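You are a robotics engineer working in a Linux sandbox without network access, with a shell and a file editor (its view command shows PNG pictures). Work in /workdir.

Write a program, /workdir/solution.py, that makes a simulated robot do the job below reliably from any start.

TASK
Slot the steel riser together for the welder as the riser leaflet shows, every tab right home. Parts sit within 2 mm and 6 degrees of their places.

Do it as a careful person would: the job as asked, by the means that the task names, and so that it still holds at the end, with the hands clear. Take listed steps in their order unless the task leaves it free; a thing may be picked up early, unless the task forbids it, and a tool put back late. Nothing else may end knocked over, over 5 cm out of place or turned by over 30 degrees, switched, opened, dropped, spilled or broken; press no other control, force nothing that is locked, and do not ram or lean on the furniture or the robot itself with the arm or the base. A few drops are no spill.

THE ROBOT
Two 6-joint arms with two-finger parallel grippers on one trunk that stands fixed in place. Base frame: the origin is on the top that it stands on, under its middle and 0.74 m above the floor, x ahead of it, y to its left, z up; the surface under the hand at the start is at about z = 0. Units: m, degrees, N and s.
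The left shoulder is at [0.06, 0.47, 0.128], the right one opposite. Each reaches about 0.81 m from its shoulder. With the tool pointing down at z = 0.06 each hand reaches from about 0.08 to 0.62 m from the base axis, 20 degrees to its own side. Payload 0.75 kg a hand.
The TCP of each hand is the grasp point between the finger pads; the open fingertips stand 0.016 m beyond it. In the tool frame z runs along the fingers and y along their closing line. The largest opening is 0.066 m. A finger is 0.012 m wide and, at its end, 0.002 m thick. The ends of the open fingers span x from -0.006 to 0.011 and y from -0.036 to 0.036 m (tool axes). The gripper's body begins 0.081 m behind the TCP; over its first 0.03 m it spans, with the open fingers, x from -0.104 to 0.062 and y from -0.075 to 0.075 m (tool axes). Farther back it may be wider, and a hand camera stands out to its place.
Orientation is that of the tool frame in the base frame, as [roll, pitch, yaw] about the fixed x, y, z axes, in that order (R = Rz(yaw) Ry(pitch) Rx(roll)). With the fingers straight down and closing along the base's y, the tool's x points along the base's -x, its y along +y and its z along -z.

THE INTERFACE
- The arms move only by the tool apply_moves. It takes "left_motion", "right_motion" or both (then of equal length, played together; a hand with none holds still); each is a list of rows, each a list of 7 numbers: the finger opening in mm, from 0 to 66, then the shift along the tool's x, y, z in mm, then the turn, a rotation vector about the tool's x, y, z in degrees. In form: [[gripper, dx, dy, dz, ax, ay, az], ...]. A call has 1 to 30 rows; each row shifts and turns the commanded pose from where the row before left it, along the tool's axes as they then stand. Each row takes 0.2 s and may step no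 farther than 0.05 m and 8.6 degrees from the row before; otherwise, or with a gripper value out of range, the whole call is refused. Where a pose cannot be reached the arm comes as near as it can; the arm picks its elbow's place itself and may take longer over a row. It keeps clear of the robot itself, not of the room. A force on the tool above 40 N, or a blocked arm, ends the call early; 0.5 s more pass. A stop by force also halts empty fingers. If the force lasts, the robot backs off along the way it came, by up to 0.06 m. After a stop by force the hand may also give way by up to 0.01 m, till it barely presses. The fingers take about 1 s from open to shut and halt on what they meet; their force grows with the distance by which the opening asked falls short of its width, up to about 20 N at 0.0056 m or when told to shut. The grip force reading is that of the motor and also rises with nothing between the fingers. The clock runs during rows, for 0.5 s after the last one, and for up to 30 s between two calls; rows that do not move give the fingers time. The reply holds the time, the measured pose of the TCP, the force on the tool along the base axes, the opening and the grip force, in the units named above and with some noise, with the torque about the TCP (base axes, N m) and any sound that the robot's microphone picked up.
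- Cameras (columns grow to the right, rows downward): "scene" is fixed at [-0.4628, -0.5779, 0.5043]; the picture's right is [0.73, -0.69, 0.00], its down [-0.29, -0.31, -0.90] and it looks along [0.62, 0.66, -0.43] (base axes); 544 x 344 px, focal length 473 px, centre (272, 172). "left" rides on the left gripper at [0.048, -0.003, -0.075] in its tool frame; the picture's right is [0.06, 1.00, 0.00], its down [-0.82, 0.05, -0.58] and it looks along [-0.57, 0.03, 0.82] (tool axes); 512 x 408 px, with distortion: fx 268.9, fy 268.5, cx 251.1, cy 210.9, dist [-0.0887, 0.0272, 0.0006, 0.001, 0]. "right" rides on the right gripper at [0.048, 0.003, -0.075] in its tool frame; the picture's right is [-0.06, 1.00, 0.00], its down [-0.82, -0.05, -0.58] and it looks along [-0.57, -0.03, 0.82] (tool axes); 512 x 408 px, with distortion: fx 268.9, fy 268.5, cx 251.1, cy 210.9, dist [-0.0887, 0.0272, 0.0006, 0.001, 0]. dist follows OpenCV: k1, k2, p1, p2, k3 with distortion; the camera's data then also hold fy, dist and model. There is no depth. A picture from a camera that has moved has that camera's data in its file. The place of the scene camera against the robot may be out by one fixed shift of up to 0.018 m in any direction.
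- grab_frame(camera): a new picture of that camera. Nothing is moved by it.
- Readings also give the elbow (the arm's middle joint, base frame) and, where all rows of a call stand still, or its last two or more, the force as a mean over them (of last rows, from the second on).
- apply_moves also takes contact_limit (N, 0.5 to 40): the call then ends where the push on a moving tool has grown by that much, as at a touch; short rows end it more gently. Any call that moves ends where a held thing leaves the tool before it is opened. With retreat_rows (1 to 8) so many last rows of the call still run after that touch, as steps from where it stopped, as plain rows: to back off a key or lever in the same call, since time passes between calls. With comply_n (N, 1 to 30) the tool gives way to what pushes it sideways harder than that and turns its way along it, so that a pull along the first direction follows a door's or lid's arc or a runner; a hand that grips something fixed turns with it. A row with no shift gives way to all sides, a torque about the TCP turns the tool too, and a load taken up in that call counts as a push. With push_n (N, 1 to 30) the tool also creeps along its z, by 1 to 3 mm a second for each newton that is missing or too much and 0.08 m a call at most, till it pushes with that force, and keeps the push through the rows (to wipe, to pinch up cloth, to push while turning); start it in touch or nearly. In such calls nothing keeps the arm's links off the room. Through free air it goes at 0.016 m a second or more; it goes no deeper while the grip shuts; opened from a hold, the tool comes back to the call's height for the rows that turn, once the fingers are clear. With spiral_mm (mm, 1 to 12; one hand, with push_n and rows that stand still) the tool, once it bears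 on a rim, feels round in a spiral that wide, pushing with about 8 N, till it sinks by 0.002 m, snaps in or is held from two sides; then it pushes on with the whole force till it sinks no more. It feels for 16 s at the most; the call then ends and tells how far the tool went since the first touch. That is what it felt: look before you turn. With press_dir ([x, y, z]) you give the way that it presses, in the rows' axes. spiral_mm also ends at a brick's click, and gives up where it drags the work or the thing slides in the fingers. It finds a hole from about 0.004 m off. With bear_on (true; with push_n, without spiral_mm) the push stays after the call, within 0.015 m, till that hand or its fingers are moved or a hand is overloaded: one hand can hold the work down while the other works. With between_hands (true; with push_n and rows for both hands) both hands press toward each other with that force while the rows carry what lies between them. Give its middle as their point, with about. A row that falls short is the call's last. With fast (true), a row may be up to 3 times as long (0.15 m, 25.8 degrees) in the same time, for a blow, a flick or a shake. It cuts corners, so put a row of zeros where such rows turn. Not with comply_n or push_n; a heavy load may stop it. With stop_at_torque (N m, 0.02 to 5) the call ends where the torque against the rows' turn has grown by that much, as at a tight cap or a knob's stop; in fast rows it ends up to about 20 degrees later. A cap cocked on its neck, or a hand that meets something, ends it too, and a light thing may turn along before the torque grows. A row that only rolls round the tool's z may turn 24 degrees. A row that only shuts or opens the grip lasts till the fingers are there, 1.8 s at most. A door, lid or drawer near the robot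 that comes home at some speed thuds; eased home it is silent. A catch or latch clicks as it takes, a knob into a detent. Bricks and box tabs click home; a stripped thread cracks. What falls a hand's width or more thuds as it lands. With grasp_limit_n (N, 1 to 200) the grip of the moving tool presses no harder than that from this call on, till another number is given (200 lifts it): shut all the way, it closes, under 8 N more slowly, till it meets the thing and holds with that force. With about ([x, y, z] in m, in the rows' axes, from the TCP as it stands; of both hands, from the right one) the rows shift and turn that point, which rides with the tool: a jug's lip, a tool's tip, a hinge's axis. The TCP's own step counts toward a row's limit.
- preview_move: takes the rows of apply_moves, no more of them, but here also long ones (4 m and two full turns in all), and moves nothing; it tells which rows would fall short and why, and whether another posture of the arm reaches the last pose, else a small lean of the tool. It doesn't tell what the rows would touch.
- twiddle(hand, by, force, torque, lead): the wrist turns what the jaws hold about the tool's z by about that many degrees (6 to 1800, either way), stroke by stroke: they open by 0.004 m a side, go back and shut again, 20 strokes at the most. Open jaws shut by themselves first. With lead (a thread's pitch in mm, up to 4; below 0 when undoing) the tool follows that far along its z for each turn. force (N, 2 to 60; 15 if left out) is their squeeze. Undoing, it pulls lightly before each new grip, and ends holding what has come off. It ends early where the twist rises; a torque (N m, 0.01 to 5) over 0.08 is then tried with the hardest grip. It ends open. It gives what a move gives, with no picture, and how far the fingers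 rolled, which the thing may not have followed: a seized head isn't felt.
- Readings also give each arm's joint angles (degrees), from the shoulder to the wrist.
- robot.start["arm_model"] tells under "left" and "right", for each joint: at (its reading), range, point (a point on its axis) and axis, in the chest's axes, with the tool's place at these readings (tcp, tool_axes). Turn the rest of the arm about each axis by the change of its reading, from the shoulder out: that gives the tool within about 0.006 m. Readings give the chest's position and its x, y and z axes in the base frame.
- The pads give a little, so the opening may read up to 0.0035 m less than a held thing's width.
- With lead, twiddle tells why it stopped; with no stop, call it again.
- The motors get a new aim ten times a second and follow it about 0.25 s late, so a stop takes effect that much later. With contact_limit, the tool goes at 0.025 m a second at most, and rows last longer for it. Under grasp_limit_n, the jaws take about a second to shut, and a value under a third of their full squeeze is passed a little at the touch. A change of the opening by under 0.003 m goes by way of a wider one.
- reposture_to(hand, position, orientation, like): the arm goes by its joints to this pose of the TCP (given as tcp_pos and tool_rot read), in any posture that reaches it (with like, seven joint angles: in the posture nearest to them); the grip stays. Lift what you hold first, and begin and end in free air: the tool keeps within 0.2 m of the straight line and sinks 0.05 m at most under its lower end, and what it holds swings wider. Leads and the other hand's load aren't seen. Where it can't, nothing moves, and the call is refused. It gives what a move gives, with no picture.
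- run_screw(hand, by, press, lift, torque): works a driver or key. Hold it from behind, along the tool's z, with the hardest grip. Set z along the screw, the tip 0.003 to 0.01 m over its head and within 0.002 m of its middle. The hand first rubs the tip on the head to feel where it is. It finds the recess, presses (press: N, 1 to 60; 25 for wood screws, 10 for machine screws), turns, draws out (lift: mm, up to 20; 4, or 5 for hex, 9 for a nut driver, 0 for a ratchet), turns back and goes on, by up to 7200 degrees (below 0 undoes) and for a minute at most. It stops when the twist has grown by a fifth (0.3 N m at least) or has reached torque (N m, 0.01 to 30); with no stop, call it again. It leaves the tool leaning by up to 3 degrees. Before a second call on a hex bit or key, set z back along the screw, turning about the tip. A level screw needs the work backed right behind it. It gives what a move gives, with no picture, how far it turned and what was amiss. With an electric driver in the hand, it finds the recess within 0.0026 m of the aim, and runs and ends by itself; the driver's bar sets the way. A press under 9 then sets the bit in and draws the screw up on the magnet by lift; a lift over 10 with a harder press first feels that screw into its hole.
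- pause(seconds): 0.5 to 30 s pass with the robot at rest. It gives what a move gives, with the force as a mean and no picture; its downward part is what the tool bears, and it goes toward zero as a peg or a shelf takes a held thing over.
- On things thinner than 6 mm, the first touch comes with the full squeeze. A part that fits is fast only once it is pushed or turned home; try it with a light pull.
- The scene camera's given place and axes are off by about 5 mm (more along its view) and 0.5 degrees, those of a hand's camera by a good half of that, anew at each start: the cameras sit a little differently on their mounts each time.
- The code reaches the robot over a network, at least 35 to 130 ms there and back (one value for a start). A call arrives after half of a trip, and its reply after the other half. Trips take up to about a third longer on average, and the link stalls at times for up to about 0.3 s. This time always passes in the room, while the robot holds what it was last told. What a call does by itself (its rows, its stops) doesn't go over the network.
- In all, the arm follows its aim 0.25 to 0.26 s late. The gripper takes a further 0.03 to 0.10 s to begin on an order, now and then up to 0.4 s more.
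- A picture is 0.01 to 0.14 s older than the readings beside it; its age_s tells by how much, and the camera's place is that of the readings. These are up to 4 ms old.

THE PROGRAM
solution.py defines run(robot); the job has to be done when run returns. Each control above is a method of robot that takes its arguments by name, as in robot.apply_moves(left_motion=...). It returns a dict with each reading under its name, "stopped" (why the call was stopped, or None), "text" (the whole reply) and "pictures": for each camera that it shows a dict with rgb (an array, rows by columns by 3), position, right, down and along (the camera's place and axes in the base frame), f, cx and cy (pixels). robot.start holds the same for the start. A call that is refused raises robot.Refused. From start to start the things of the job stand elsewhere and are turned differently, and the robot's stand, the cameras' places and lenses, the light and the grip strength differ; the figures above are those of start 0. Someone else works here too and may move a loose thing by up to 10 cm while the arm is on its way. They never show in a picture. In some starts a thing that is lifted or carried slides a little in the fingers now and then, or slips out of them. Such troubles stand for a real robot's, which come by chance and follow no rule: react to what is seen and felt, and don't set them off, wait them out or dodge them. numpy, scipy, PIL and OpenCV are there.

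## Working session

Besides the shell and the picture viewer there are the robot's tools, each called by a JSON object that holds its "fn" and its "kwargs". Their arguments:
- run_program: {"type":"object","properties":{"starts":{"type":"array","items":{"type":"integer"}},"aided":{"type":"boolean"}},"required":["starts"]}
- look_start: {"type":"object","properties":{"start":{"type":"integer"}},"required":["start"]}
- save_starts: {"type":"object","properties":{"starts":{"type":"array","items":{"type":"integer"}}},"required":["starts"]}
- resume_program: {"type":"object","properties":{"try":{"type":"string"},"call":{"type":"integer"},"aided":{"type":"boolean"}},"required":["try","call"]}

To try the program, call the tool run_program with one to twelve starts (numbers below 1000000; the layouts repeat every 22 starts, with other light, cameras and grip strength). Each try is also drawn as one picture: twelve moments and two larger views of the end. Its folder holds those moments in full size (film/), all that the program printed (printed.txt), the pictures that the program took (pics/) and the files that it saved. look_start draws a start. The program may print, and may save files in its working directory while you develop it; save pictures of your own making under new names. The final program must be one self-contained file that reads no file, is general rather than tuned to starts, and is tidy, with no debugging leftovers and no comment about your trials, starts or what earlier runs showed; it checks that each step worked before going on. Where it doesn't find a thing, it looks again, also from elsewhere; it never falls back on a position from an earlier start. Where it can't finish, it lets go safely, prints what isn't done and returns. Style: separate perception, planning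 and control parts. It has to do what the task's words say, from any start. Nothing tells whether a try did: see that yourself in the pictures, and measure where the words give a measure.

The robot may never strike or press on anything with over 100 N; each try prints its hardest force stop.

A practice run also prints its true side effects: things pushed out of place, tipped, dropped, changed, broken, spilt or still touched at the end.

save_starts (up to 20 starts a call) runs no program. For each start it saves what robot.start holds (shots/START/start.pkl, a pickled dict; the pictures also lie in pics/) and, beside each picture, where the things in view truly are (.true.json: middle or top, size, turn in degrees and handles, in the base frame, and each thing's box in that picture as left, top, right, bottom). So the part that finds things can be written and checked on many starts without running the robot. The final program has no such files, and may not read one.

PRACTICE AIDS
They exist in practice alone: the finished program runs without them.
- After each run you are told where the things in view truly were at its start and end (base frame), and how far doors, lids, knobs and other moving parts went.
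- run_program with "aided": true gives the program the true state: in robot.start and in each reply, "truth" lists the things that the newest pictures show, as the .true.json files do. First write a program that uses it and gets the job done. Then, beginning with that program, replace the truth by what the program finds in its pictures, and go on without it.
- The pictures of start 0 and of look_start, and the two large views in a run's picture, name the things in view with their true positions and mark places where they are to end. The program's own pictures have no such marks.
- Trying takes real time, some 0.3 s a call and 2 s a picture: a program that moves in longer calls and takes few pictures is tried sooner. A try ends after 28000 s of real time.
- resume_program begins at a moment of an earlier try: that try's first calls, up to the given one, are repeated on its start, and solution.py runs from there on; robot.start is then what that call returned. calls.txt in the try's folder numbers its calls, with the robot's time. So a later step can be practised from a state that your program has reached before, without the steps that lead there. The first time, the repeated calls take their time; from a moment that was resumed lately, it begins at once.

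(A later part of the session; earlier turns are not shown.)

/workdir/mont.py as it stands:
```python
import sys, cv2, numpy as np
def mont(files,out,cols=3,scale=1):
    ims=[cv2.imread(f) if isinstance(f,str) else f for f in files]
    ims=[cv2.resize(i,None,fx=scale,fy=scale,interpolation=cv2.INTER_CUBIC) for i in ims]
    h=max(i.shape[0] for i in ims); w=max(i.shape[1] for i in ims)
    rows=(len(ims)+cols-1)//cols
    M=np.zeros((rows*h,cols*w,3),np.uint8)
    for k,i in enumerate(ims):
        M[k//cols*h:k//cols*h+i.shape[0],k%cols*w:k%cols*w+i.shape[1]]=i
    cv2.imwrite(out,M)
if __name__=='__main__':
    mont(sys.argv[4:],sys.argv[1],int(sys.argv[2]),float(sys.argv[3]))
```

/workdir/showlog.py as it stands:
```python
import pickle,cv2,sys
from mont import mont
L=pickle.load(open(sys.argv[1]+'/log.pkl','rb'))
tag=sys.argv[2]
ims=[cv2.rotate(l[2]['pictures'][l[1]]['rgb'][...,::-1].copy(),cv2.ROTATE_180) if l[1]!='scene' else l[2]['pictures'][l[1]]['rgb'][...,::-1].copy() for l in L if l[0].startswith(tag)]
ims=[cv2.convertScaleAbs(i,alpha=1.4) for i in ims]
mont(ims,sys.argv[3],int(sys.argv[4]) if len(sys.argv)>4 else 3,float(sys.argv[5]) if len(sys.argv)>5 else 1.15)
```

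```bash
cd /workdir; ls runs; grep -h "out of reach" runs/00[67]*/ex.txt | cut -c1-50,130-400; python3 showlog.py runs/006_start0 L v/a.png 4 0.8; sed -n 27,60p runs/006_start0/ex.txt | cut -c1-110
```

```text
002_start1
004_start0
005_start0
006_start0
006_start2
right go [0.13   0.034  0.1619] err [ 20.7 -37.9  .5 ['right hand out of reach, approached as far as the arm can: row 9 (row 9: joint 5 at its end (1 is at the shoulder); short by 0.005 m and 2.0 degrees)']
right go [0.13   0.034  0.1619] err [ 20.2 -37.7  7 ['right hand out of reach, approached as far as the arm can: row 9 (row 9: joint 5 at its end (1 is at the shoulder); short by 0.006 m and 3.0 degrees)']
left go [0.131  0.0831 0.0974] err [ 0.5  3.2 -9.7] rot [ 1.4 -0.3  0.1] F [0.2, -1.7, -6.4] w 0.0661 stop Non
left go [0.132  0.0831 0.0974] err [-0.1  3.2 -9.5] rot [ 1.4 -0.3  0.1] F [-0.4, -1.4, -6.0] w 0.0661 stop No
left go [0.133  0.0831 0.0974] err [ 0.7  3.  -8.4] rot [ 1.3 -0.3 -0. ] F [0.4, -0.5, -5.7] w 0.0661 stop Non
left go [0.134  0.0831 0.0974] err [ 0.6  2.7 -8.1] rot [ 1.2 -0.3  0.1] F [-0.4, -0.5, -6.0] w 0.0661 stop No
left go [0.135  0.0831 0.0974] err [ 0.1  2.8 -7.7] rot [ 1.2 -0.3  0.1] F [-0.3, 0.6, -5.5] w 0.0661 stop Non
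left go [0.136  0.0831 0.0974] err [ 0.5  2.6 -6.9] rot [ 1.1 -0.3  0.1] F [-0.1, 2.2, -5.4] w 0.0661 stop Non
left go [0.137  0.0831 0.0974] err [ 0.3  2.3 -6.5] rot [ 1.1 -0.3  0.1] F [-0.3, 1.7, -5.5] w 0.0661 stop Non
left go [0.138  0.0831 0.0974] err [ 0.5  1.6 -4.6] rot [ 0.9 -0.4  0.1] F [-1.4, 3.2, -4.8] w 0.0661 stop Non
left go [0.137  0.0831 0.0974] err [ 1.5  1.4 -4.4] rot [ 0.9 -0.4  0.1] F [-0.7, -3.3, -3.3] w 0.0661 stop No
left go [0.136  0.0831 0.0974] err [ 2.5  1.3 -4.3] rot [ 0.8 -0.4  0.1] F [-0.2, -2.9, -2.5] w 0.0661 stop No
left go [0.135  0.0831 0.0974] err [ 3.5  1.3 -4.1] rot [ 0.8 -0.4  0.1] F [1.0, -3.4, -3.1] w 0.0661 stop Non
left go [0.134  0.0831 0.0974] err [ 3.5  0.7 -4.2] rot [ 0.8 -0.4  0.1] F [1.0, -3.8, -2.3] w 0.0661 stop Non
left go [0.133  0.0831 0.0974] err [ 3.3  0.7 -4.4] rot [ 0.8 -0.4  0.1] F [2.1, -3.0, -3.3] w 0.0661 stop Non
left go [0.132  0.0831 0.0974] err [ 4.   0.6 -4.2] rot [ 0.8 -0.4  0.1] F [1.2, -4.9, -2.4] w 0.0661 stop Non
left go [0.131  0.0831 0.0974] err [ 3.2  0.2 -3.9] rot [ 0.8 -0.4  0.1] F [1.8, -6.4, -1.6] w 0.0661 stop Non
left go [0.13   0.0831 0.0974] err [ 2.9 -0.1 -3.8] rot [ 0.8 -0.4  0.1] F [2.6, -9.6, -1.8] w 0.0661 stop Non
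left go [0.129  0.0831 0.0974] err [ 2.9 -0.2 -3.7] rot [ 0.8 -0.4  0.1] F [2.2, -8.8, -0.6] w 0.0661 stop Non
left go [0.128  0.0831 0.0974] err [ 3.6 -0.1 -3.7] rot [ 0.8 -0.4  0.2] F [2.1, -11.8, -1.7] w 0.0661 stop No
left go [0.127  0.0831 0.0974] err [ 3.2 -0.2 -3.9] rot [ 0.8 -0.4  0.1] F [1.9, -9.1, -0.7] w 0.0661 stop Non
left go [0.126  0.0831 0.0974] err [ 3.  -0.4 -3.9] rot [ 0.8 -0.4  0.1] F [1.3, -9.2, -1.9] w 0.0661 stop Non
left go [0.125  0.0831 0.0974] err [ 3.1 -0.4 -3.8] rot [ 0.8 -0.4  0.1] F [2.5, -9.1, -1.3] w 0.0661 stop Non
left go [0.124  0.0831 0.0974] err [ 3.1 -0.3 -3.9] rot [ 0.8 -0.4  0.1] F [3.0, -9.3, -0.8] w 0.0661 stop Non
left go [0.123  0.0831 0.0974] err [ 3.3 -0.2 -4. ] rot [ 0.8 -0.4  0.2] F [2.1, -10.1, -0.9] w 0.0661 stop No
left go [0.122  0.0831 0.0974] err [ 3.  -0.2 -4.1] rot [ 0.9 -0.4  0.1] F [1.7, -9.4, -0.6] w 0.0661 stop Non
left go [0.123  0.0831 0.0974] err [ 1.9  0.2 -4.3] rot [ 0.9 -0.4  0.1] F [2.5, -11.9, 0.1] w 0.0661 stop Non
left go [0.124  0.0831 0.0974] err [ 0.9  0.3 -4.3] rot [ 0.9 -0.4  0.1] F [1.1, -11.4, -1.0] w 0.0661 stop No
left go [0.125  0.0831 0.0974] err [-0.2  0.3 -4.5] rot [ 0.9 -0.4  0.1] F [0.3, -6.1, -1.8] w 0.0661 stop Non
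left go [0.126  0.0831 0.0974] err [ 0.2  0.7 -4.3] rot [ 0.9 -0.4  0.1] F [1.1, -6.4, -1.1] w 0.0661 stop Non
left go [0.127  0.0831 0.0974] err [ 0.8  0.9 -4.2] rot [ 0.9 -0.4  0.1] F [0.7, -4.7, -0.9] w 0.0661 stop Non
left go [0.128  0.0831 0.0974] err [ 0.4  1.1 -4.3] rot [ 0.8 -0.4  0.1] F [0.5, -3.1, -3.0] w 0.0661 stop Non
left go [0.129  0.0831 0.0974] err [-0.1  1.2 -4.2] rot [ 0.8 -0.4  0.1] F [-0.2, -1.9, -3.1] w 0.0661 stop No
left go [0.13   0.0831 0.0974] err [ 0.3  1.4 -4. ] rot [ 0.8 -0.4  0.1] F [-0.7, -3.5, -2.0] w 0.0661 stop No
left go [0.13   0.0841 0.0974] err [ 0.8  0.5 -3.9] rot [ 0.8 -0.4  0.1] F [1.2, -7.4, -1.7] w 0.0661 stop Non
left go [0.13   0.0851 0.0974] err [ 0.7 -0.5 -3.8] rot [ 0.8 -0.4  0.1] F [1.5, -10.3, -1.3] w 0.0661 stop No
```

View /workdir/v/a.png

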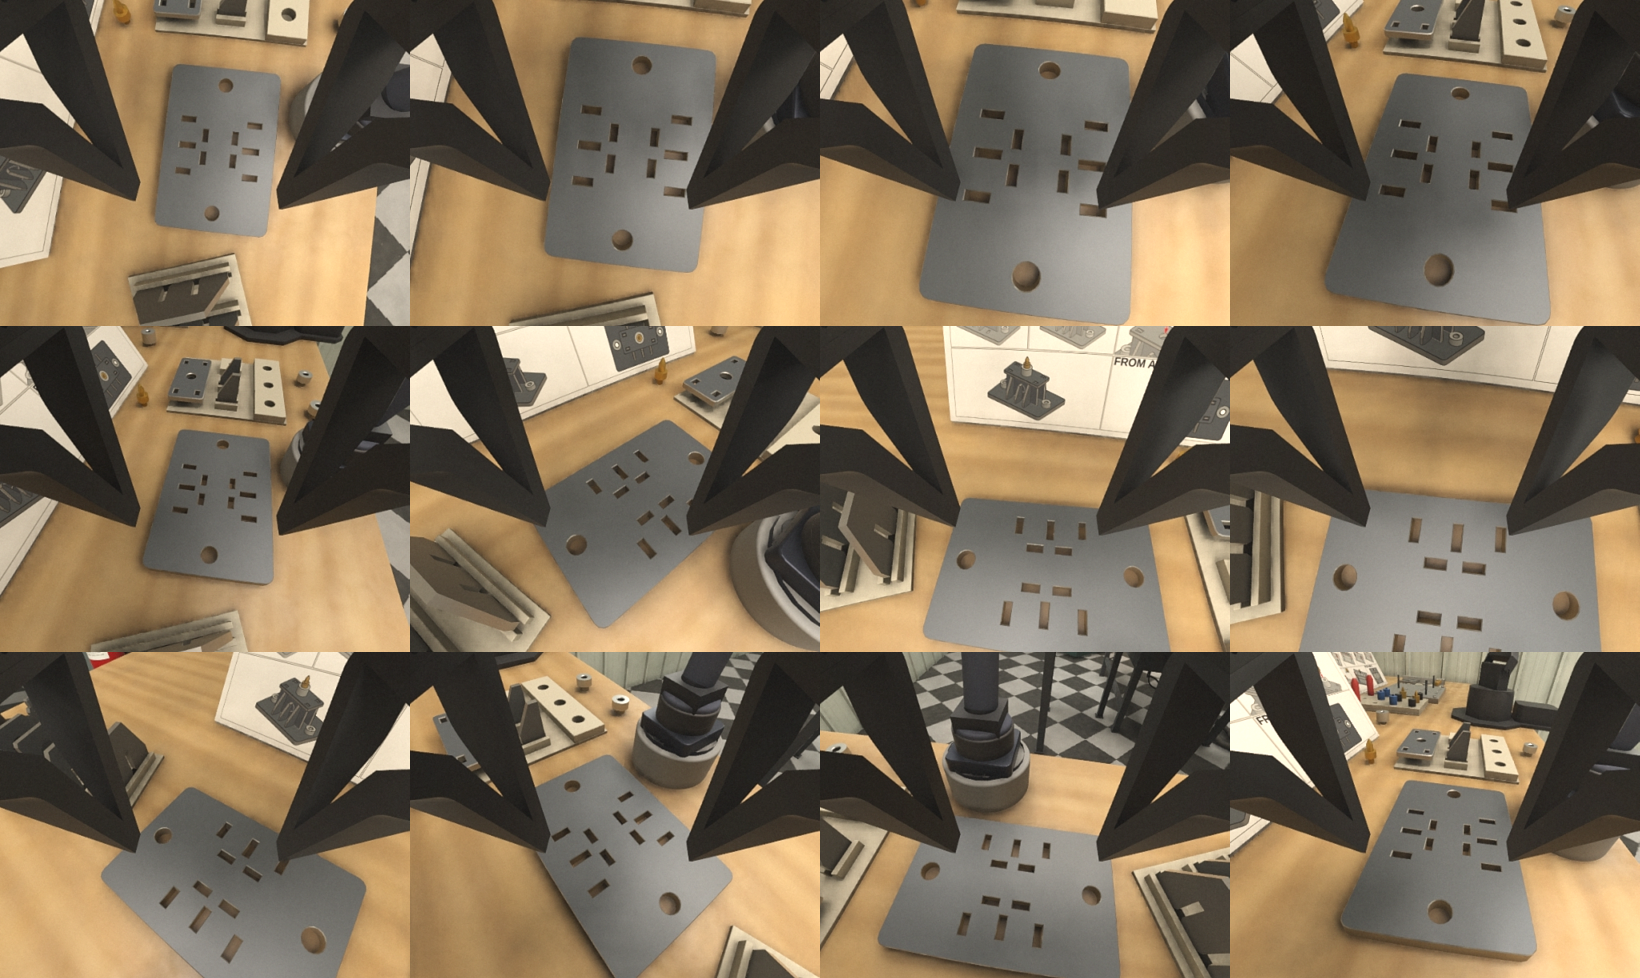

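```bash
mkdir -p /workdir/src; cd /workdir; cat > src/a_geometry.py <<'E'
import itertools

import cv2
import numpy as np
from scipy.optimize import least_squares
from scipy.spatial import ConvexHull
from scipy.spatial.transform import Rotation

# ======================================================================================
# Geometry. Lengths are in mm, poses are 4 x 4 matrices, twists are (mm, radians).
# ======================================================================================

DEG = np.pi / 180
UP = np.array([0.0, 0.0, 1.0])


def pose(position=(0, 0, 0), rotation=None):
    T = np.eye(4)
    T[:3, 3] = position
    if rotation is not None:
        T[:3, :3] = rotation
    return T


def shift(x=0.0, y=0.0, z=0.0):
    return pose((x, y, z))


def rotation_of(vector):
    return cv2.Rodrigues(np.asarray(vector, float))[0]


def vector_of(rotation):
    return Rotation.from_matrix(rotation[:3, :3]).as_rotvec()


def turn(axis, degrees):
    return pose(rotation=rotation_of(np.eye(3)["xyz".index(axis)] * degrees * DEG))


def inv(T):
    return pose(-T[:3, :3].T @ T[:3, 3], T[:3, :3].T)


def apply(T, points):
    return np.asarray(points, float) @ T[:3, :3].T + T[:3, 3]


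def from_twist(twist):
    return pose(twist[:3], rotation_of(twist[3:]))


def to_twist(T):
    return np.concatenate([T[:3, 3], vector_of(T)])


def adjoint(T):
    R, (x, y, z) = T[:3, :3], T[:3, 3]
    A = np.zeros((6, 6))
    A[:3, :3] = A[3:, 3:] = R
    A[:3, 3:] = np.array([[0, -z, y], [z, 0, -x], [-y, x, 0]]) @ R
    return A


def spread(mm, degrees):
    """Standard deviations of a twist; each argument is one number or three."""
    return np.concatenate([np.broadcast_to(mm, 3), np.broadcast_to(degrees, 3) * DEG]).astype(float)


def unit(v):
    return v / np.maximum(np.linalg.norm(v, axis=-1, keepdims=True), 1e-12)


def wrap(degrees, period=360.0):
    return (degrees + period / 2) % period - period / 2


def heading(T):
    return np.degrees(np.arctan2(T[1, 0], T[0, 0]))


def lean(T):
    """Angle in degrees between a pose's z axis and the vertical."""
    return np.degrees(np.arccos(np.clip(T[2, 2], -1, 1)))


def gap(A, B):
    """Distance (mm) and angle (degrees) between two poses."""
    twist = to_twist(inv(A) @ B)
    return np.linalg.norm(twist[:3]), np.linalg.norm(twist[3:]) / DEG


def blend(A, B, share):
    return pose(A[:3, 3] + share * (B[:3, 3] - A[:3, 3]), A[:3, :3] @ rotation_of(share * vector_of(inv(A) @ B)))


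E
cat > src/b_solids.py <<'E'
# ======================================================================================
# Solids: they give their edges as seen from an eye, and tell which sight lines they block.
# ======================================================================================

CELL = 0.25


class Solid:
    """A solid given by a bounding box and an inside test, both in its own frame."""

    def __init__(self, low, high, frame):
        self.low, self.high = np.array(low, float), np.array(high, float)
        self.frame = np.eye(4) if frame is None else frame

    def blocks(self, points, eye):
        """Which of the points does the solid hide from the eye?"""
        back = inv(self.frame)
        points, eye = apply(back, points), apply(back, eye)
        reach = np.linalg.norm(eye - points, axis=1)
        way = (eye - points) / reach[:, None]
        way[np.abs(way) < 1e-9] = 1e-9
        a, b = (self.low - points) / way, (self.high - points) / way
        first = np.maximum(np.minimum(a, b).max(1), 0.6)
        last = np.minimum(np.maximum(a, b).min(1), reach)
        hidden = np.zeros(len(points), bool)
        k = np.flatnonzero(last > first)
        if len(k):
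            t = first[k, None] + (last - first)[k, None] * np.linspace(0.01, 0.99, 20)
            hidden[k] = self.inside(points[k, None] + t[..., None] * way[k, None]).any(1)
        return hidden

    def paint(self, loops):
        """Raster of a section (first loop solid, the others holes), a little undersize."""
        self.corner = loops[0].min(0) - 1
        size = np.ceil((loops[0].max(0) + 1 - self.corner) / CELL).astype(int)
        section = np.zeros(size[::-1], np.uint8)
        for i, loop in enumerate(loops):
            cv2.fillPoly(section, [np.round((loop - self.corner) / CELL * 16).astype(np.int32)], int(i == 0), shift=4)
        self.section = cv2.erode(section, np.ones((3, 3), np.uint8)).astype(bool)

    def in_section(self, u, v):
        i = np.clip(np.round((v - self.corner[1]) / CELL).astype(int), 0, self.section.shape[0] - 1)
        j = np.clip(np.round((u - self.corner[0]) / CELL).astype(int), 0, self.section.shape[1] - 1)
        return self.section[i, j]

    def edges(self, eye):
        """Points on the edges that face the eye, their directions, and whether they are contours."""
        local = apply(inv(self.frame), eye)
        points, along, one, other = self.creases(local)
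        sight = unit(local - points)
        a, b = (sight * one).sum(1), (sight * other).sum(1)
        keep = np.maximum(a, b) > 0.02
        contour = np.minimum(a, b) < 0.02
        return apply(self.frame, points[keep]), along[keep] @ self.frame[:3, :3].T, contour[keep]


def along_line(a, b, step, margin=0.8):
    length = np.linalg.norm(b - a)
    if length < 2 * margin + 0.2:
        return ((a + b) / 2)[None]
    count = max(1, int(round((length - 2 * margin) / step)))
    return a + (margin + (np.arange(count) + 0.5) / count * (length - 2 * margin))[:, None] * (b - a) / length


class Prism(Solid):
    """An outline in x and y, with holes, drawn out from z0 to z1."""

    def __init__(self, outline, z0, z1, holes=(), frame=None, step=2.0, outline_step=None):
        loops = [np.array(loop, float) for loop in (outline, *holes)]
        super().__init__([*loops[0].min(0), z0 + 0.15], [*loops[0].max(0), z1 - 0.15], frame)
        self.paint(loops)
        rows = []
        for i, loop in enumerate(loops):
            area = np.sum(loop[:, 0] * np.roll(loop[:, 1], -1) - loop[:, 1] * np.roll(loop[:, 0], -1))
            loop = loop if (area > 0) == (i == 0) else loop[::-1]
            ways = np.pad(unit(np.roll(loop, -1, 0) - loop), ((0, 0), (0, 1)))
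            outward = np.cross(ways, UP)
            pitch = outline_step if i == 0 and outline_step else step
            for k, (a, b) in enumerate(zip(loop, np.roll(loop, -1, 0))):
                for z, face in ((z0, -UP), (z1, UP)):
                    rows += [(p, ways[k], outward[k], face) for p in along_line(np.append(a, z), np.append(b, z), pitch)]
                if np.cross(ways[k - 1], ways[k])[2] > 0.4:
                    rows += [(p, UP, outward[k - 1], outward[k]) for p in along_line(np.append(a, z0), np.append(a, z1), step)]
        self.rows = [np.array(column) for column in zip(*rows)]

    def inside(self, p):
        return self.in_section(p[..., 0], p[..., 1])

    def creases(self, eye):
        return self.rows


class Turned(Solid):
    """A profile of (radius, z), running anticlockwise, turned about the z axis."""

    def __init__(self, profile, frame=None, step=1.5):
        self.profile = profile = np.array(profile, float)
        radius = profile[:, 0].max()
        super().__init__([-radius, -radius, profile[:, 1].min()], [radius, radius, profile[:, 1].max()], frame)
        self.paint([np.where(profile == [0, np.inf], -1.0, profile)])
        self.step = step
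        ways = unit(np.roll(profile, -1, 0) - profile)
        self.outward = np.stack([ways[:, 1], -ways[:, 0]], 1)
        rows = []
        for k, (r, z) in enumerate(profile):
            if r > 0.5 and ways[k - 1, 0] * ways[k, 1] - ways[k - 1, 1] * ways[k, 0] > 0.25:
                for angle in np.linspace(0, 2 * np.pi, int(2 * np.pi * r / step), endpoint=False):
                    out = np.array([np.cos(angle), np.sin(angle), 0])
                    faces = [n[0] * out + n[1] * UP for n in (self.outward[k - 1], self.outward[k])]
                    rows.append((r * out + z * UP, np.cross(UP, out), *faces))
        self.rows = [np.array(column) for column in zip(*rows)]

    def inside(self, p):
        return self.in_section(np.hypot(p[..., 0], p[..., 1]), p[..., 2])

    def creases(self, eye):
        rows = []
        bearing, distance = np.arctan2(eye[1], eye[0]), max(np.hypot(eye[0], eye[1]), 1e-6)
        for a, b, (nr, nz) in zip(self.profile, np.roll(self.profile, -1, 0), self.outward):
            cosine = (a[0] * nr + (a[1] - eye[2]) * nz) / (distance * nr) if nr > 0.3 else 2
            for angle in bearing + np.array([-1, 1]) * np.arccos(cosine) if abs(cosine) < 1 else ():
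                out = np.array([np.cos(angle), np.sin(angle), 0])
                start, end = a[0] * out + a[1] * UP, b[0] * out + b[1] * UP
                rows += [(p, unit(end - start), unit(eye - p), unit(p - eye)) for p in along_line(start, end, self.step)]
        if not rows:
            return self.rows
        return [np.concatenate([fixed, np.array(new)]) for fixed, new in zip(self.rows, zip(*rows))]


class Hull:
    """A convex body that only hides things."""

    def __init__(self, corners):
        self.corners = np.array(corners, float)
        self.planes = np.unique(ConvexHull(self.corners).equations.round(6), axis=0)

    def blocks(self, points, eye, margin=0.0):
        height = points @ self.planes[:, :3].T + self.planes[:, 3] - margin
        slope = (eye - points) @ self.planes[:, :3].T
        slope[np.abs(slope) < 1e-9] = 1e-9
        t = -height / slope
        first = np.maximum(np.where(slope < 0, t, -np.inf).max(1), 0)
        last = np.minimum(np.where(slope > 0, t, np.inf).min(1), 1)
        return last > first


class Shape:
    """A rigid thing made of solids."""

    def __init__(self, *solids):
        self.solids = solids

    def edges(self, eye):
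        return [np.concatenate(column) for column in zip(*(solid.edges(eye) for solid in self.solids))]

    def blocks(self, points, eye):
        return np.any([solid.blocks(points, eye) for solid in self.solids], axis=0)


def rectangle(x, y, width, height):
    return [(x + i * width / 2, y + j * height / 2) for i, j in ((-1, -1), (1, -1), (1, 1), (-1, 1))]


def circle(x, y, diameter, count=24):
    angles = np.linspace(0, 2 * np.pi, count, endpoint=False)
    return np.stack([np.cos(angles), np.sin(angles)], 1) * diameter / 2 / np.cos(np.pi / count) + (x, y)


def rounded(width, height, radius):
    angles = [(q, (q + share) * np.pi / 2) for q in range(4) for share in np.linspace(0, 1, 5)]
    centres = np.array([(1, 1), (-1, 1), (-1, -1), (1, -1)]) * (width / 2 - radius, height / 2 - radius)
    return [centres[q] + radius * np.array([np.cos(a), np.sin(a)]) for q, a in angles]


def mirrored(half):
    """A whole outline from its half on the side of positive x."""
    return list(half) + [(-x, y) for x, y in half[::-1] if x > 0]


def block(x, y, width, depth, z0, z1, holes=(), step=3.0):
    return Prism(rectangle(x, y, width, depth), z0, z1, holes, step=step)


E
cat > tools.py <<'E'
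import pickle,sys,glob,os
import numpy as np, cv2
from mont import mont
np.set_printoptions(precision=2,suppress=True,linewidth=170)
def loadsrc(g,upto='zzz'):
    for f in sorted(glob.glob('/workdir/src/*.py')):
        if os.path.basename(f)[0]<=upto: exec(compile(open(f).read(),f,'exec'),g)
E
cat > m1.py <<'E'
from tools import *
loadsrc(globals(),'b')
L=pickle.load(open('runs/006_start0/log.pkl','rb'))
def cam(p):
    K=np.array([[p['f'],0,p['cx']],[0,p['fy'],p['cy']],[0,0,1]]);return K,np.array(p['dist'],float)
p=L[1][2]['pictures']['left']
im=cv2.resize(p['rgb'][...,::-1],None,fx=3,fy=3,interpolation=cv2.INTER_CUBIC)
cv2.imwrite('v/a.png',cv2.convertScaleAbs(im,alpha=1.4)[100:1150,300:1150])
E
python3 m1.py
```

```text
(no output)
```

View /workdir/v/a.png

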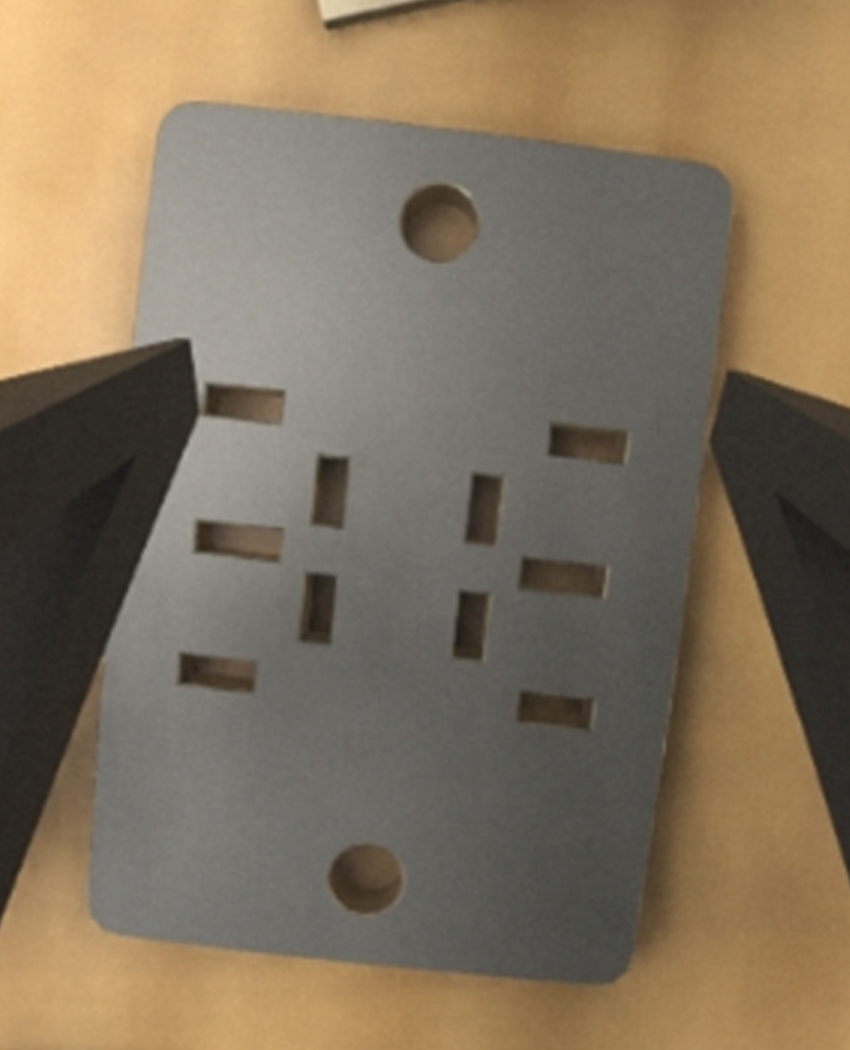

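```bash
cd /workdir; cat > src/d_fitting.py <<'E'
# ======================================================================================
# Perception: laying the edges of known shapes on the edges in pictures.
# ======================================================================================


class Body:
    """Something with a pose, and with a shape if it can be seen."""

    def __init__(self, name, shape=None, at=None):
        self.name, self.shape = name, shape
        self.pose = np.eye(4) if at is None else at

    def blocks(self, points, eye):
        back = inv(self.pose)
        return self.shape.blocks(apply(back, points), apply(back, eye))


class View:
    """A picture with its lens and the best known pose of its camera (x right, y down, z ahead)."""

    def __init__(self, picture):
        self.rgb = np.asarray(picture["rgb"], np.float32)
        self.smooth = cv2.GaussianBlur(self.rgb, (0, 0), 0.6)
        self.focal = np.array([picture["f"], picture.get("fy", picture["f"])], float)
        self.centre = np.array([picture["cx"], picture["cy"]], float)
        self.dist = np.array(picture.get("dist", np.zeros(5)), float)
        self.size = np.array(self.rgb.shape[1::-1])
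        axes = np.stack([picture[name] for name in ("right", "down", "along")], 1)
        self.pose = pose(np.array(picture["position"]) * 1000, Rotation.from_matrix(axes).as_matrix())
        self.clear = np.ones(self.rgb.shape[:2], bool)
        self.maps = {}

    @property
    def eye(self):
        return self.pose[:3, 3]

    def pixels(self, local):
        x, y = np.clip(local[..., :2] / np.maximum(local[..., 2:], 1.0), -2, 2).T
        k1, k2, p1, p2, k3 = self.dist
        r2 = x * x + y * y
        gain = 1 + r2 * (k1 + r2 * (k2 + r2 * k3))
        bent = [x * gain + 2 * p1 * x * y + p2 * (r2 + 2 * x * x), y * gain + p1 * (r2 + 2 * y * y) + 2 * p2 * x * y]
        return np.array(bent).T * self.focal + self.centre

    def project(self, points):
        return self.pixels(apply(inv(self.pose), points))

    def rays(self, pixels):
        matrix = np.array([[self.focal[0], 0, self.centre[0]], [0, self.focal[1], self.centre[1]], [0, 0, 1]])
        flat = cv2.undistortPoints(np.array(pixels, float).reshape(-1, 1, 2), matrix, self.dist).reshape(-1, 2)
        return unit(np.pad(flat, ((0, 0), (0, 1)), constant_values=1)) @ self.pose[:3, :3].T

    def on_level(self, pixels, z):
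        rays = self.rays(pixels)
        return self.eye + rays * (z - self.eye[2]) / np.minimum(rays[:, 2:], -1e-3)

    def shows(self, points, border=4):
        """Which points lie in the picture and not behind the hand's own fingers?"""
        local = apply(inv(self.pose), points)
        px = self.pixels(local)
        inside = (local[:, 2] > 20) & np.all((px > border) & (px < self.size - 1 - border), axis=1)
        index = np.where(inside[:, None], np.round(px), 0).astype(int)
        return inside & self.clear[index[:, 1], index[:, 0]]

    def colours(self, pixels):
        flat = np.asarray(pixels, np.float32).reshape(-1, pixels.shape[-2], 2)
        values = cv2.remap(self.smooth, flat, None, cv2.INTER_LINEAR, borderMode=cv2.BORDER_REPLICATE)
        return values.reshape(*pixels.shape[:-1], 3)

    def edge_maps(self, slack):
        """For eight directions, how near each pixel is to an edge that runs across that direction."""
        if slack not in self.maps:
            gx, gy = (cv2.Sobel(self.smooth, -1, i, 1 - i) / 8 for i in (1, 0))
            xx, yy, xy = (gx * gx).mean(2), (gy * gy).mean(2), (gx * gy).mean(2)
            strength = edge_strength(np.sqrt(xx + yy), self.smooth.mean(2)) * self.clear
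            bearing = np.arctan2(2 * xy, xx - yy) / 2
            disc = cv2.getStructuringElement(cv2.MORPH_ELLIPSE, (2 * int(slack / 2) + 1,) * 2)
            layers = [(strength * np.maximum(np.cos(2 * (bearing - k * np.pi / 8)), 0) ** 3).astype(np.float32) for k in range(8)]
            self.maps[slack] = np.stack([cv2.GaussianBlur(cv2.dilate(layer, disc), (0, 0), 0.4 * slack) for layer in layers])
        return self.maps[slack]


def edge_strength(slope, brightness):
    """From 0 for grain to 1 for a plain edge."""
    ratio = (slope / (1.3 + 0.022 * brightness)) ** 2
    return ratio / (1 + ratio)


class Sighting:
    """The edges of one body that one view should show, and the picture edges near them."""

    STEP = 0.5

    def __init__(self, view, body, others):
        self.view, self.body = view, body
        points, along, contour = body.shape.edges(apply(inv(body.pose), view.eye))
        world = apply(body.pose, points)
        keep = np.flatnonzero(view.shows(world))
        for other in [body] + [other for other in others if other is not body]:
            if len(keep):
                keep = keep[~other.blocks(world[keep], view.eye)]
        self.points, self.contour = points[keep], contour[keep]
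        self.px = view.project(world[keep])
        run = view.project(apply(body.pose, self.points + along[keep])) - self.px
        self.run = unit(run)
        self.normal = self.run[:, ::-1] * (1, -1)
        self.weight = np.clip(np.linalg.norm(run, axis=1) / 1.2, 0, 1) * np.where(self.contour, 1.0, 0.7)
        apart = self.px[None] - self.px[:, None]
        across = np.abs(np.einsum("ijk,ik->ij", apart, self.normal))
        beside = (np.abs(np.einsum("ijk,ik->ij", apart, self.run)) < 3.5) & (np.abs(self.run @ self.run.T) > 0.97)
        self.blurred = np.where(beside & (across > 0.6) & (across < 3.5), across, 0).max(1, initial=0)

    def __len__(self):
        return len(self.points)

    def measure(self, reach):
        """Find the strongest picture edges within reach (pixels) across each model edge."""
        offsets = np.arange(-reach - 1.5, reach + 1.6, self.STEP)
        lines = self.px[:, None, None] + offsets[:, None] * self.normal[:, None, None] + np.array([-1.2, 0, 1.2])[:, None, None] * self.run[:, None, None]
        profile = self.view.colours(lines).mean(1)
        slope = np.sqrt(((profile[:, 2:] - profile[:, :-2]) ** 2).mean(2)) / (2 * self.STEP)
        before, middle, after = slope[:, :-2], slope[:, 1:-1], slope[:, 2:]
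        strength = edge_strength(middle, profile[:, 2:-2].mean(2)) * ((middle > before) & (middle >= after))
        place = offsets[2:-2] + self.STEP * np.clip((before - after) / np.minimum(2 * (before - 2 * middle + after), -1e-6), -0.5, 0.5)
        best = np.argsort(-strength, axis=1)[:, :4]
        self.found, self.strength = np.take_along_axis(place, best, 1), np.take_along_axis(strength, best, 1)

    def residuals(self, scale):
        """Distances to the likeliest picture edges, how well each is borne out, and the points in camera axes."""
        local = apply(inv(self.view.pose) @ self.body.pose, self.points)
        errors = ((self.view.pixels(local) - self.px) * self.normal).sum(1)[:, None] - self.found
        likelihood = self.strength * np.exp(-0.5 * errors**2 / (scale**2 + (self.blurred[:, None] / 2) ** 2))
        support = likelihood.max(1)
        share = likelihood / np.maximum(likelihood.sum(1, keepdims=True), 1e-9)
        return (errors * share).sum(1), support, local

    def slopes(self, local):
        """How the residuals change with a twist of the camera and of the body."""
        scaled = self.normal * self.view.focal / local[:, 2:]
        gradient = np.hstack([scaled, -(scaled * local[:, :2]).sum(1, keepdims=True) / local[:, 2:]])
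        turned = gradient @ (inv(self.view.pose) @ self.body.pose)[:3, :3]
        return -np.hstack([gradient, np.cross(local, gradient)]), np.hstack([turned, np.cross(self.points, turned)])

    def agreement(self):
        """The share of the model's edges that the picture bears out."""
        if self.weight.sum() < 3:
            return 0.0
        self.measure(2)
        return float(np.average(self.residuals(0.9)[1], weights=self.weight))


class Fit:
    """Least squares over the poses of cameras and bodies, from picture edges and from what was known before."""

    EDGE_NOISE = 0.9

    def __init__(self, free, scenery=()):
        self.free, self.scenery = list(free), list(scenery)
        self.pairs, self.ties = [], []

    def look(self, view, bodies):
        self.pairs += [(view, body) for body in bodies]
        return self

    def tie(self, body, sigma, expected=None, to=None):
        """Hold a pose near what is expected (its present value by default), in the world or relative to another."""
        if expected is None:
            expected = body.pose.copy() if to is None else inv(to.pose) @ body.pose
        self.ties.append((body, to, expected, np.diag(1 / sigma) if sigma.ndim == 1 else np.linalg.cholesky(np.linalg.inv(sigma)).T))
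        return self

    def add(self, residual, *terms):
        J = np.zeros((len(residual), 6 * len(self.free)))
        for owner, slope in terms:
            if owner in self.free:
                J[:, 6 * self.free.index(owner):][:, :6] += slope
        self.information += J.T @ J
        self.gradient += J.T @ residual

    def solve(self, reaches=(5, 3, 2)):
        for reach in reaches:
            self.sightings = [s for s in (Sighting(view, body, self.scenery) for view, body in self.pairs) if len(s)]
            for sighting in self.sightings:
                sighting.measure(reach)
            for scale in np.geomspace(0.6 * reach, max(0.25 * reach, 0.7), 7):
                self.step(scale)
        self.covariance = np.linalg.inv(self.information)
        return self

    def step(self, scale):
        self.information, self.gradient = np.eye(6 * len(self.free)) * 1e-6, np.zeros(6 * len(self.free))
        for sighting in self.sightings:
            error, support, local = sighting.residuals(scale)
            noise = np.hypot(max(self.EDGE_NOISE, scale), sighting.blurred)
            weight = np.sqrt(support * sighting.weight) / noise
            of_camera, of_body = sighting.slopes(local)
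            self.add(error * weight, (sighting.view, of_camera * weight[:, None]), (sighting.body, of_body * weight[:, None]))
        for body, to, expected, root in self.ties:
            relative = body.pose if to is None else inv(to.pose) @ body.pose
            off = inv(expected) @ relative
            slope = root @ np.block([[off[:3, :3], np.zeros((3, 3))], [np.zeros((3, 3)), np.eye(3)]])
            self.add(root @ to_twist(off), (body, slope), (to, -slope @ adjoint(inv(relative))))
        for owner, twist in zip(self.free, -np.linalg.solve(self.information, self.gradient).reshape(-1, 6)):
            owner.pose = owner.pose @ from_twist(twist)

    def doubt(self, owner):
        k = 6 * self.free.index(owner)
        return self.covariance[k:k + 6, k:k + 6]

    def agreement(self, view=None, body=None):
        """The share of model edges borne out, and how many there are, for one view, one body or all."""
        chosen = [s for s in self.sightings if view in (None, s.view) and body in (None, s.body)]
        count = sum(s.weight.sum() for s in chosen)
        borne_out = sum((s.residuals(0.9)[1] * s.weight).sum() for s in chosen)
        return borne_out / max(count, 1.0), count


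def scores(view, points, runs, weights, poses, slack):
    """How well edges (points and directions) placed at each of many poses match a view, from 0 to 1."""
    maps = view.edge_maps(slack)
    result = []
    for batch in np.array_split(inv(view.pose) @ np.asarray(poses), 1 + len(poses) * len(points) // 200000):
        local = points @ batch[:, :3, :3].transpose(0, 2, 1) + batch[:, None, :3, 3]
        way = runs @ batch[:, :3, :3].transpose(0, 2, 1)
        run = way[..., :2] * local[..., 2:] - local[..., :2] * way[..., 2:]
        layer = np.round(np.arctan2(run[..., 1], run[..., 0]) / np.pi * 8 + 4).astype(int) % 8
        px = np.round(view.pixels(local)).astype(int)
        inside = np.all((px >= 0) & (px < view.size), axis=-1)
        px[~inside] = 0
        seen = inside & view.clear[px[..., 1], px[..., 0]]
        result.append(np.where(seen, maps[layer, px[..., 1], px[..., 0]], 0.25) @ weights)
    return np.concatenate(result) / weights.sum()


def grid(*axes):
    """Poses for all combinations of (x, y, z, roll, pitch, yaw); each axis is 0 or (reach, step), in mm or degrees."""
    values = [np.arange(-round(a[0] / a[1]), round(a[0] / a[1]) + 1) * a[1] if a else [0.0] for a in axes]
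    twists = np.stack(np.meshgrid(*values, indexing="ij"), -1).reshape(-1, 6)
    poses = np.tile(np.eye(4), (len(twists), 1, 1))
    poses[:, :3, 3] = twists[:, :3]
    poses[:, :3, :3] = Rotation.from_rotvec(twists[:, 3:] * DEG).as_matrix()
    return poses


def world_edges(view, bodies, scenery=(), most=300):
    """An even choice of the edges of some bodies that an eye can see, in the world: points, directions, weights."""
    rows = []
    for body in bodies:
        points, along, contour = body.shape.edges(apply(inv(body.pose), view.eye))
        rows.append((apply(body.pose, points), along @ body.pose[:3, :3].T, np.where(contour, 1.0, 0.7)))
    points, along, weights = (np.concatenate(column) for column in zip(*rows))
    keep = np.arange(len(points))
    for other in dict.fromkeys([*bodies, *scenery]):
        keep = keep[~other.blocks(points[keep], view.eye)]
    keep = keep[np.linspace(0, len(keep) - 1, min(most, len(keep))).astype(int)]
    return points[keep], along[keep], weights[keep]


def best_apart(poses, values, points, count, apart):
    """The best poses that place the points at least so many mm apart from one another."""
    chosen, sample = [], points[:: 1 + len(points) // 8]
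    for k in np.argsort(-values)[:400]:
        if all(np.linalg.norm(apply(poses[k], sample) - apply(other, sample), axis=1).mean() > apart for other in chosen):
            chosen.append(poses[k])
            if len(chosen) == count:
                break
    return chosen


E
cat >> tools.py <<'E'
def overlay(view,sights,scale=3,crop=None,gain=1.4,rot=False):
    im=cv2.resize(np.clip(view.rgb[...,::-1]*gain,0,255).astype(np.uint8),None,fx=scale,fy=scale,interpolation=cv2.INTER_CUBIC)
    allp=[]
    for s in sights:
        if s.view is not view or not len(s): continue
        if not hasattr(s,'found'): s.measure(2)
        e,sup,local=s.residuals(0.9)
        px=(view.pixels(local)+0.5)*scale-0.5; allp.append(px)
        for p,u in zip(px,sup):
            cv2.circle(im,(int(round(p[0]*4)),int(round(p[1]*4))),4 if scale>=2 else 2,(0,255,0) if u>0.4 else (0,0,255),-1,shift=2)
    if crop=='auto' and allp:
        a=np.concatenate(allp); lo=np.maximum(a.min(0)-30,0).astype(int); hi=(a.max(0)+30).astype(int)
        im=im[lo[1]:hi[1],lo[0]:hi[0]]
    elif crop is not None and crop!='auto': im=im[crop[1]*scale:crop[3]*scale,crop[0]*scale:crop[2]*scale]
    return cv2.rotate(im,cv2.ROTATE_180) if rot else im
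def rectify(view,T,xr,yr,res=0.1):
    xs=np.arange(xr[0],xr[1],res); ys=np.arange(yr[1],yr[0],-res)
    X,Y=np.meshgrid(xs,ys); P=np.stack([X,Y,0*X],-1).reshape(-1,3)
    px=view.project(P@T[:3,:3].T+T[:3,3]).reshape(*X.shape,2).astype(np.float32)
    return cv2.remap(view.rgb,px,None,cv2.INTER_CUBIC)
def gridimg(im,xr,yr,res,gain=1.4,every=10):
    im=np.clip(im[...,::-1]*gain,0,255).astype(np.uint8).copy()
    for x in range(int(np.ceil(xr[0]/every))*every,int(xr[1])+1,every):
        u=int(round((x-xr[0])/res)); cv2.putText(im,str(x),(u-8,12),0,0.4,(255,255,0))
        for y in range(int(np.ceil(yr[0]/every))*every,int(yr[1])+1,every):
            v=int(round((yr[1]-y)/res)); cv2.drawMarker(im,(u,v),(255,255,0),0,7)
    for y in range(int(np.ceil(yr[0]/every))*every,int(yr[1])+1,every):
        cv2.putText(im,str(y),(2,int(round((yr[1]-y)/res))+4),0,0.4,(255,255,0))
    return im
def darkmask(view):
    g=cv2.GaussianBlur(view.rgb.max(2),(0,0),1)
    m=np.zeros(g.shape,np.uint8)
    for poly in ([(0,185),(170,143),(175,175),(90,408),(0,408)],[(512,185),(322,143),(318,175),(400,408),(512,408)]): cv2.fillPoly(m,[np.array(poly)],1)
    view.clear=m==0
E
cat > m1.py <<'E'
from tools import *
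loadsrc(globals(),'d')
L=pickle.load(open('runs/006_start0/log.pkl','rb'))
slots=[rectangle(x,y*17,15,7) for x in(-13,13) for y in (-1,1)]+[rectangle(0,y*36,7,19) for y in(-1,1)]+[rectangle(x,y*38,7,17) for x in(-30,30) for y in (-1,1)]
sole=Body('sole',Shape(Prism(rounded(190,128,8),-12,0,slots+[circle(x,0,17) for x in(-72,72)],outline_step=4)),shift(130,50,12)@turn('z',-90))
ims=[]
for k in (0,1,2,3,4):
    v=View(L[k][2]['pictures']['left']); darkmask(v); T0=v.pose.copy()
    pts,al,w=world_edges(v,[sole])
    G=v.pose@grid(0,0,(10,10),(8,0.7),(8,0.7),(6,2))@inv(v.pose)
    sc=scores(v,pts,al,w,G,4)
    v.pose=inv(G[sc.argmax()])@v.pose
    f=Fit([v],[sole]).look(v,[sole]).tie(v,spread(20,10),T0).solve((8,5,3,2))
    d=v.pose@inv(T0)
    print(k,sc.max(),f.agreement(),v.pose[:3,3]-T0[:3,3],vector_of(d)/DEG)
    if k in(1,2):ims.append(rectify(v,sole.pose,(-100,100),(-70,70),0.125))
cv2.imwrite('v/a.png',gridimg(ims[0],(-100,100),(-70,70),0.125))
E
time python3 m1.py
```

```text
0 0.7755548276630744 (np.float64(0.7530677243973548), np.float64(453.52984447638113)) [7.69 4.3  3.26] [1.85 1.45 3.2 ]
1 0.6991468124591554 (np.float64(0.7057132531744772), np.float64(464.5)) [6.37 4.54 3.58] [1.92 1.15 3.62]
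2 0.569011338145175 (np.float64(0.6788041542494867), np.float64(425.9)) [5.33 5.06 3.29] [2.03 1.69 4.11]
3 0.5994901453373415 (np.float64(0.7634182697030637), np.float64(400.50257283834395)) [4.25 6.32 2.32] [1.89 2.33 4.29]
4 0.7430903656079648 (np.float64(0.8049282319278657), np.float64(394.87681586928045)) [4.66 5.64 2.19] [1.84 2.8  3.79]
real	0m4.777s
user	0m4.763s
sys	0m0.756s
```

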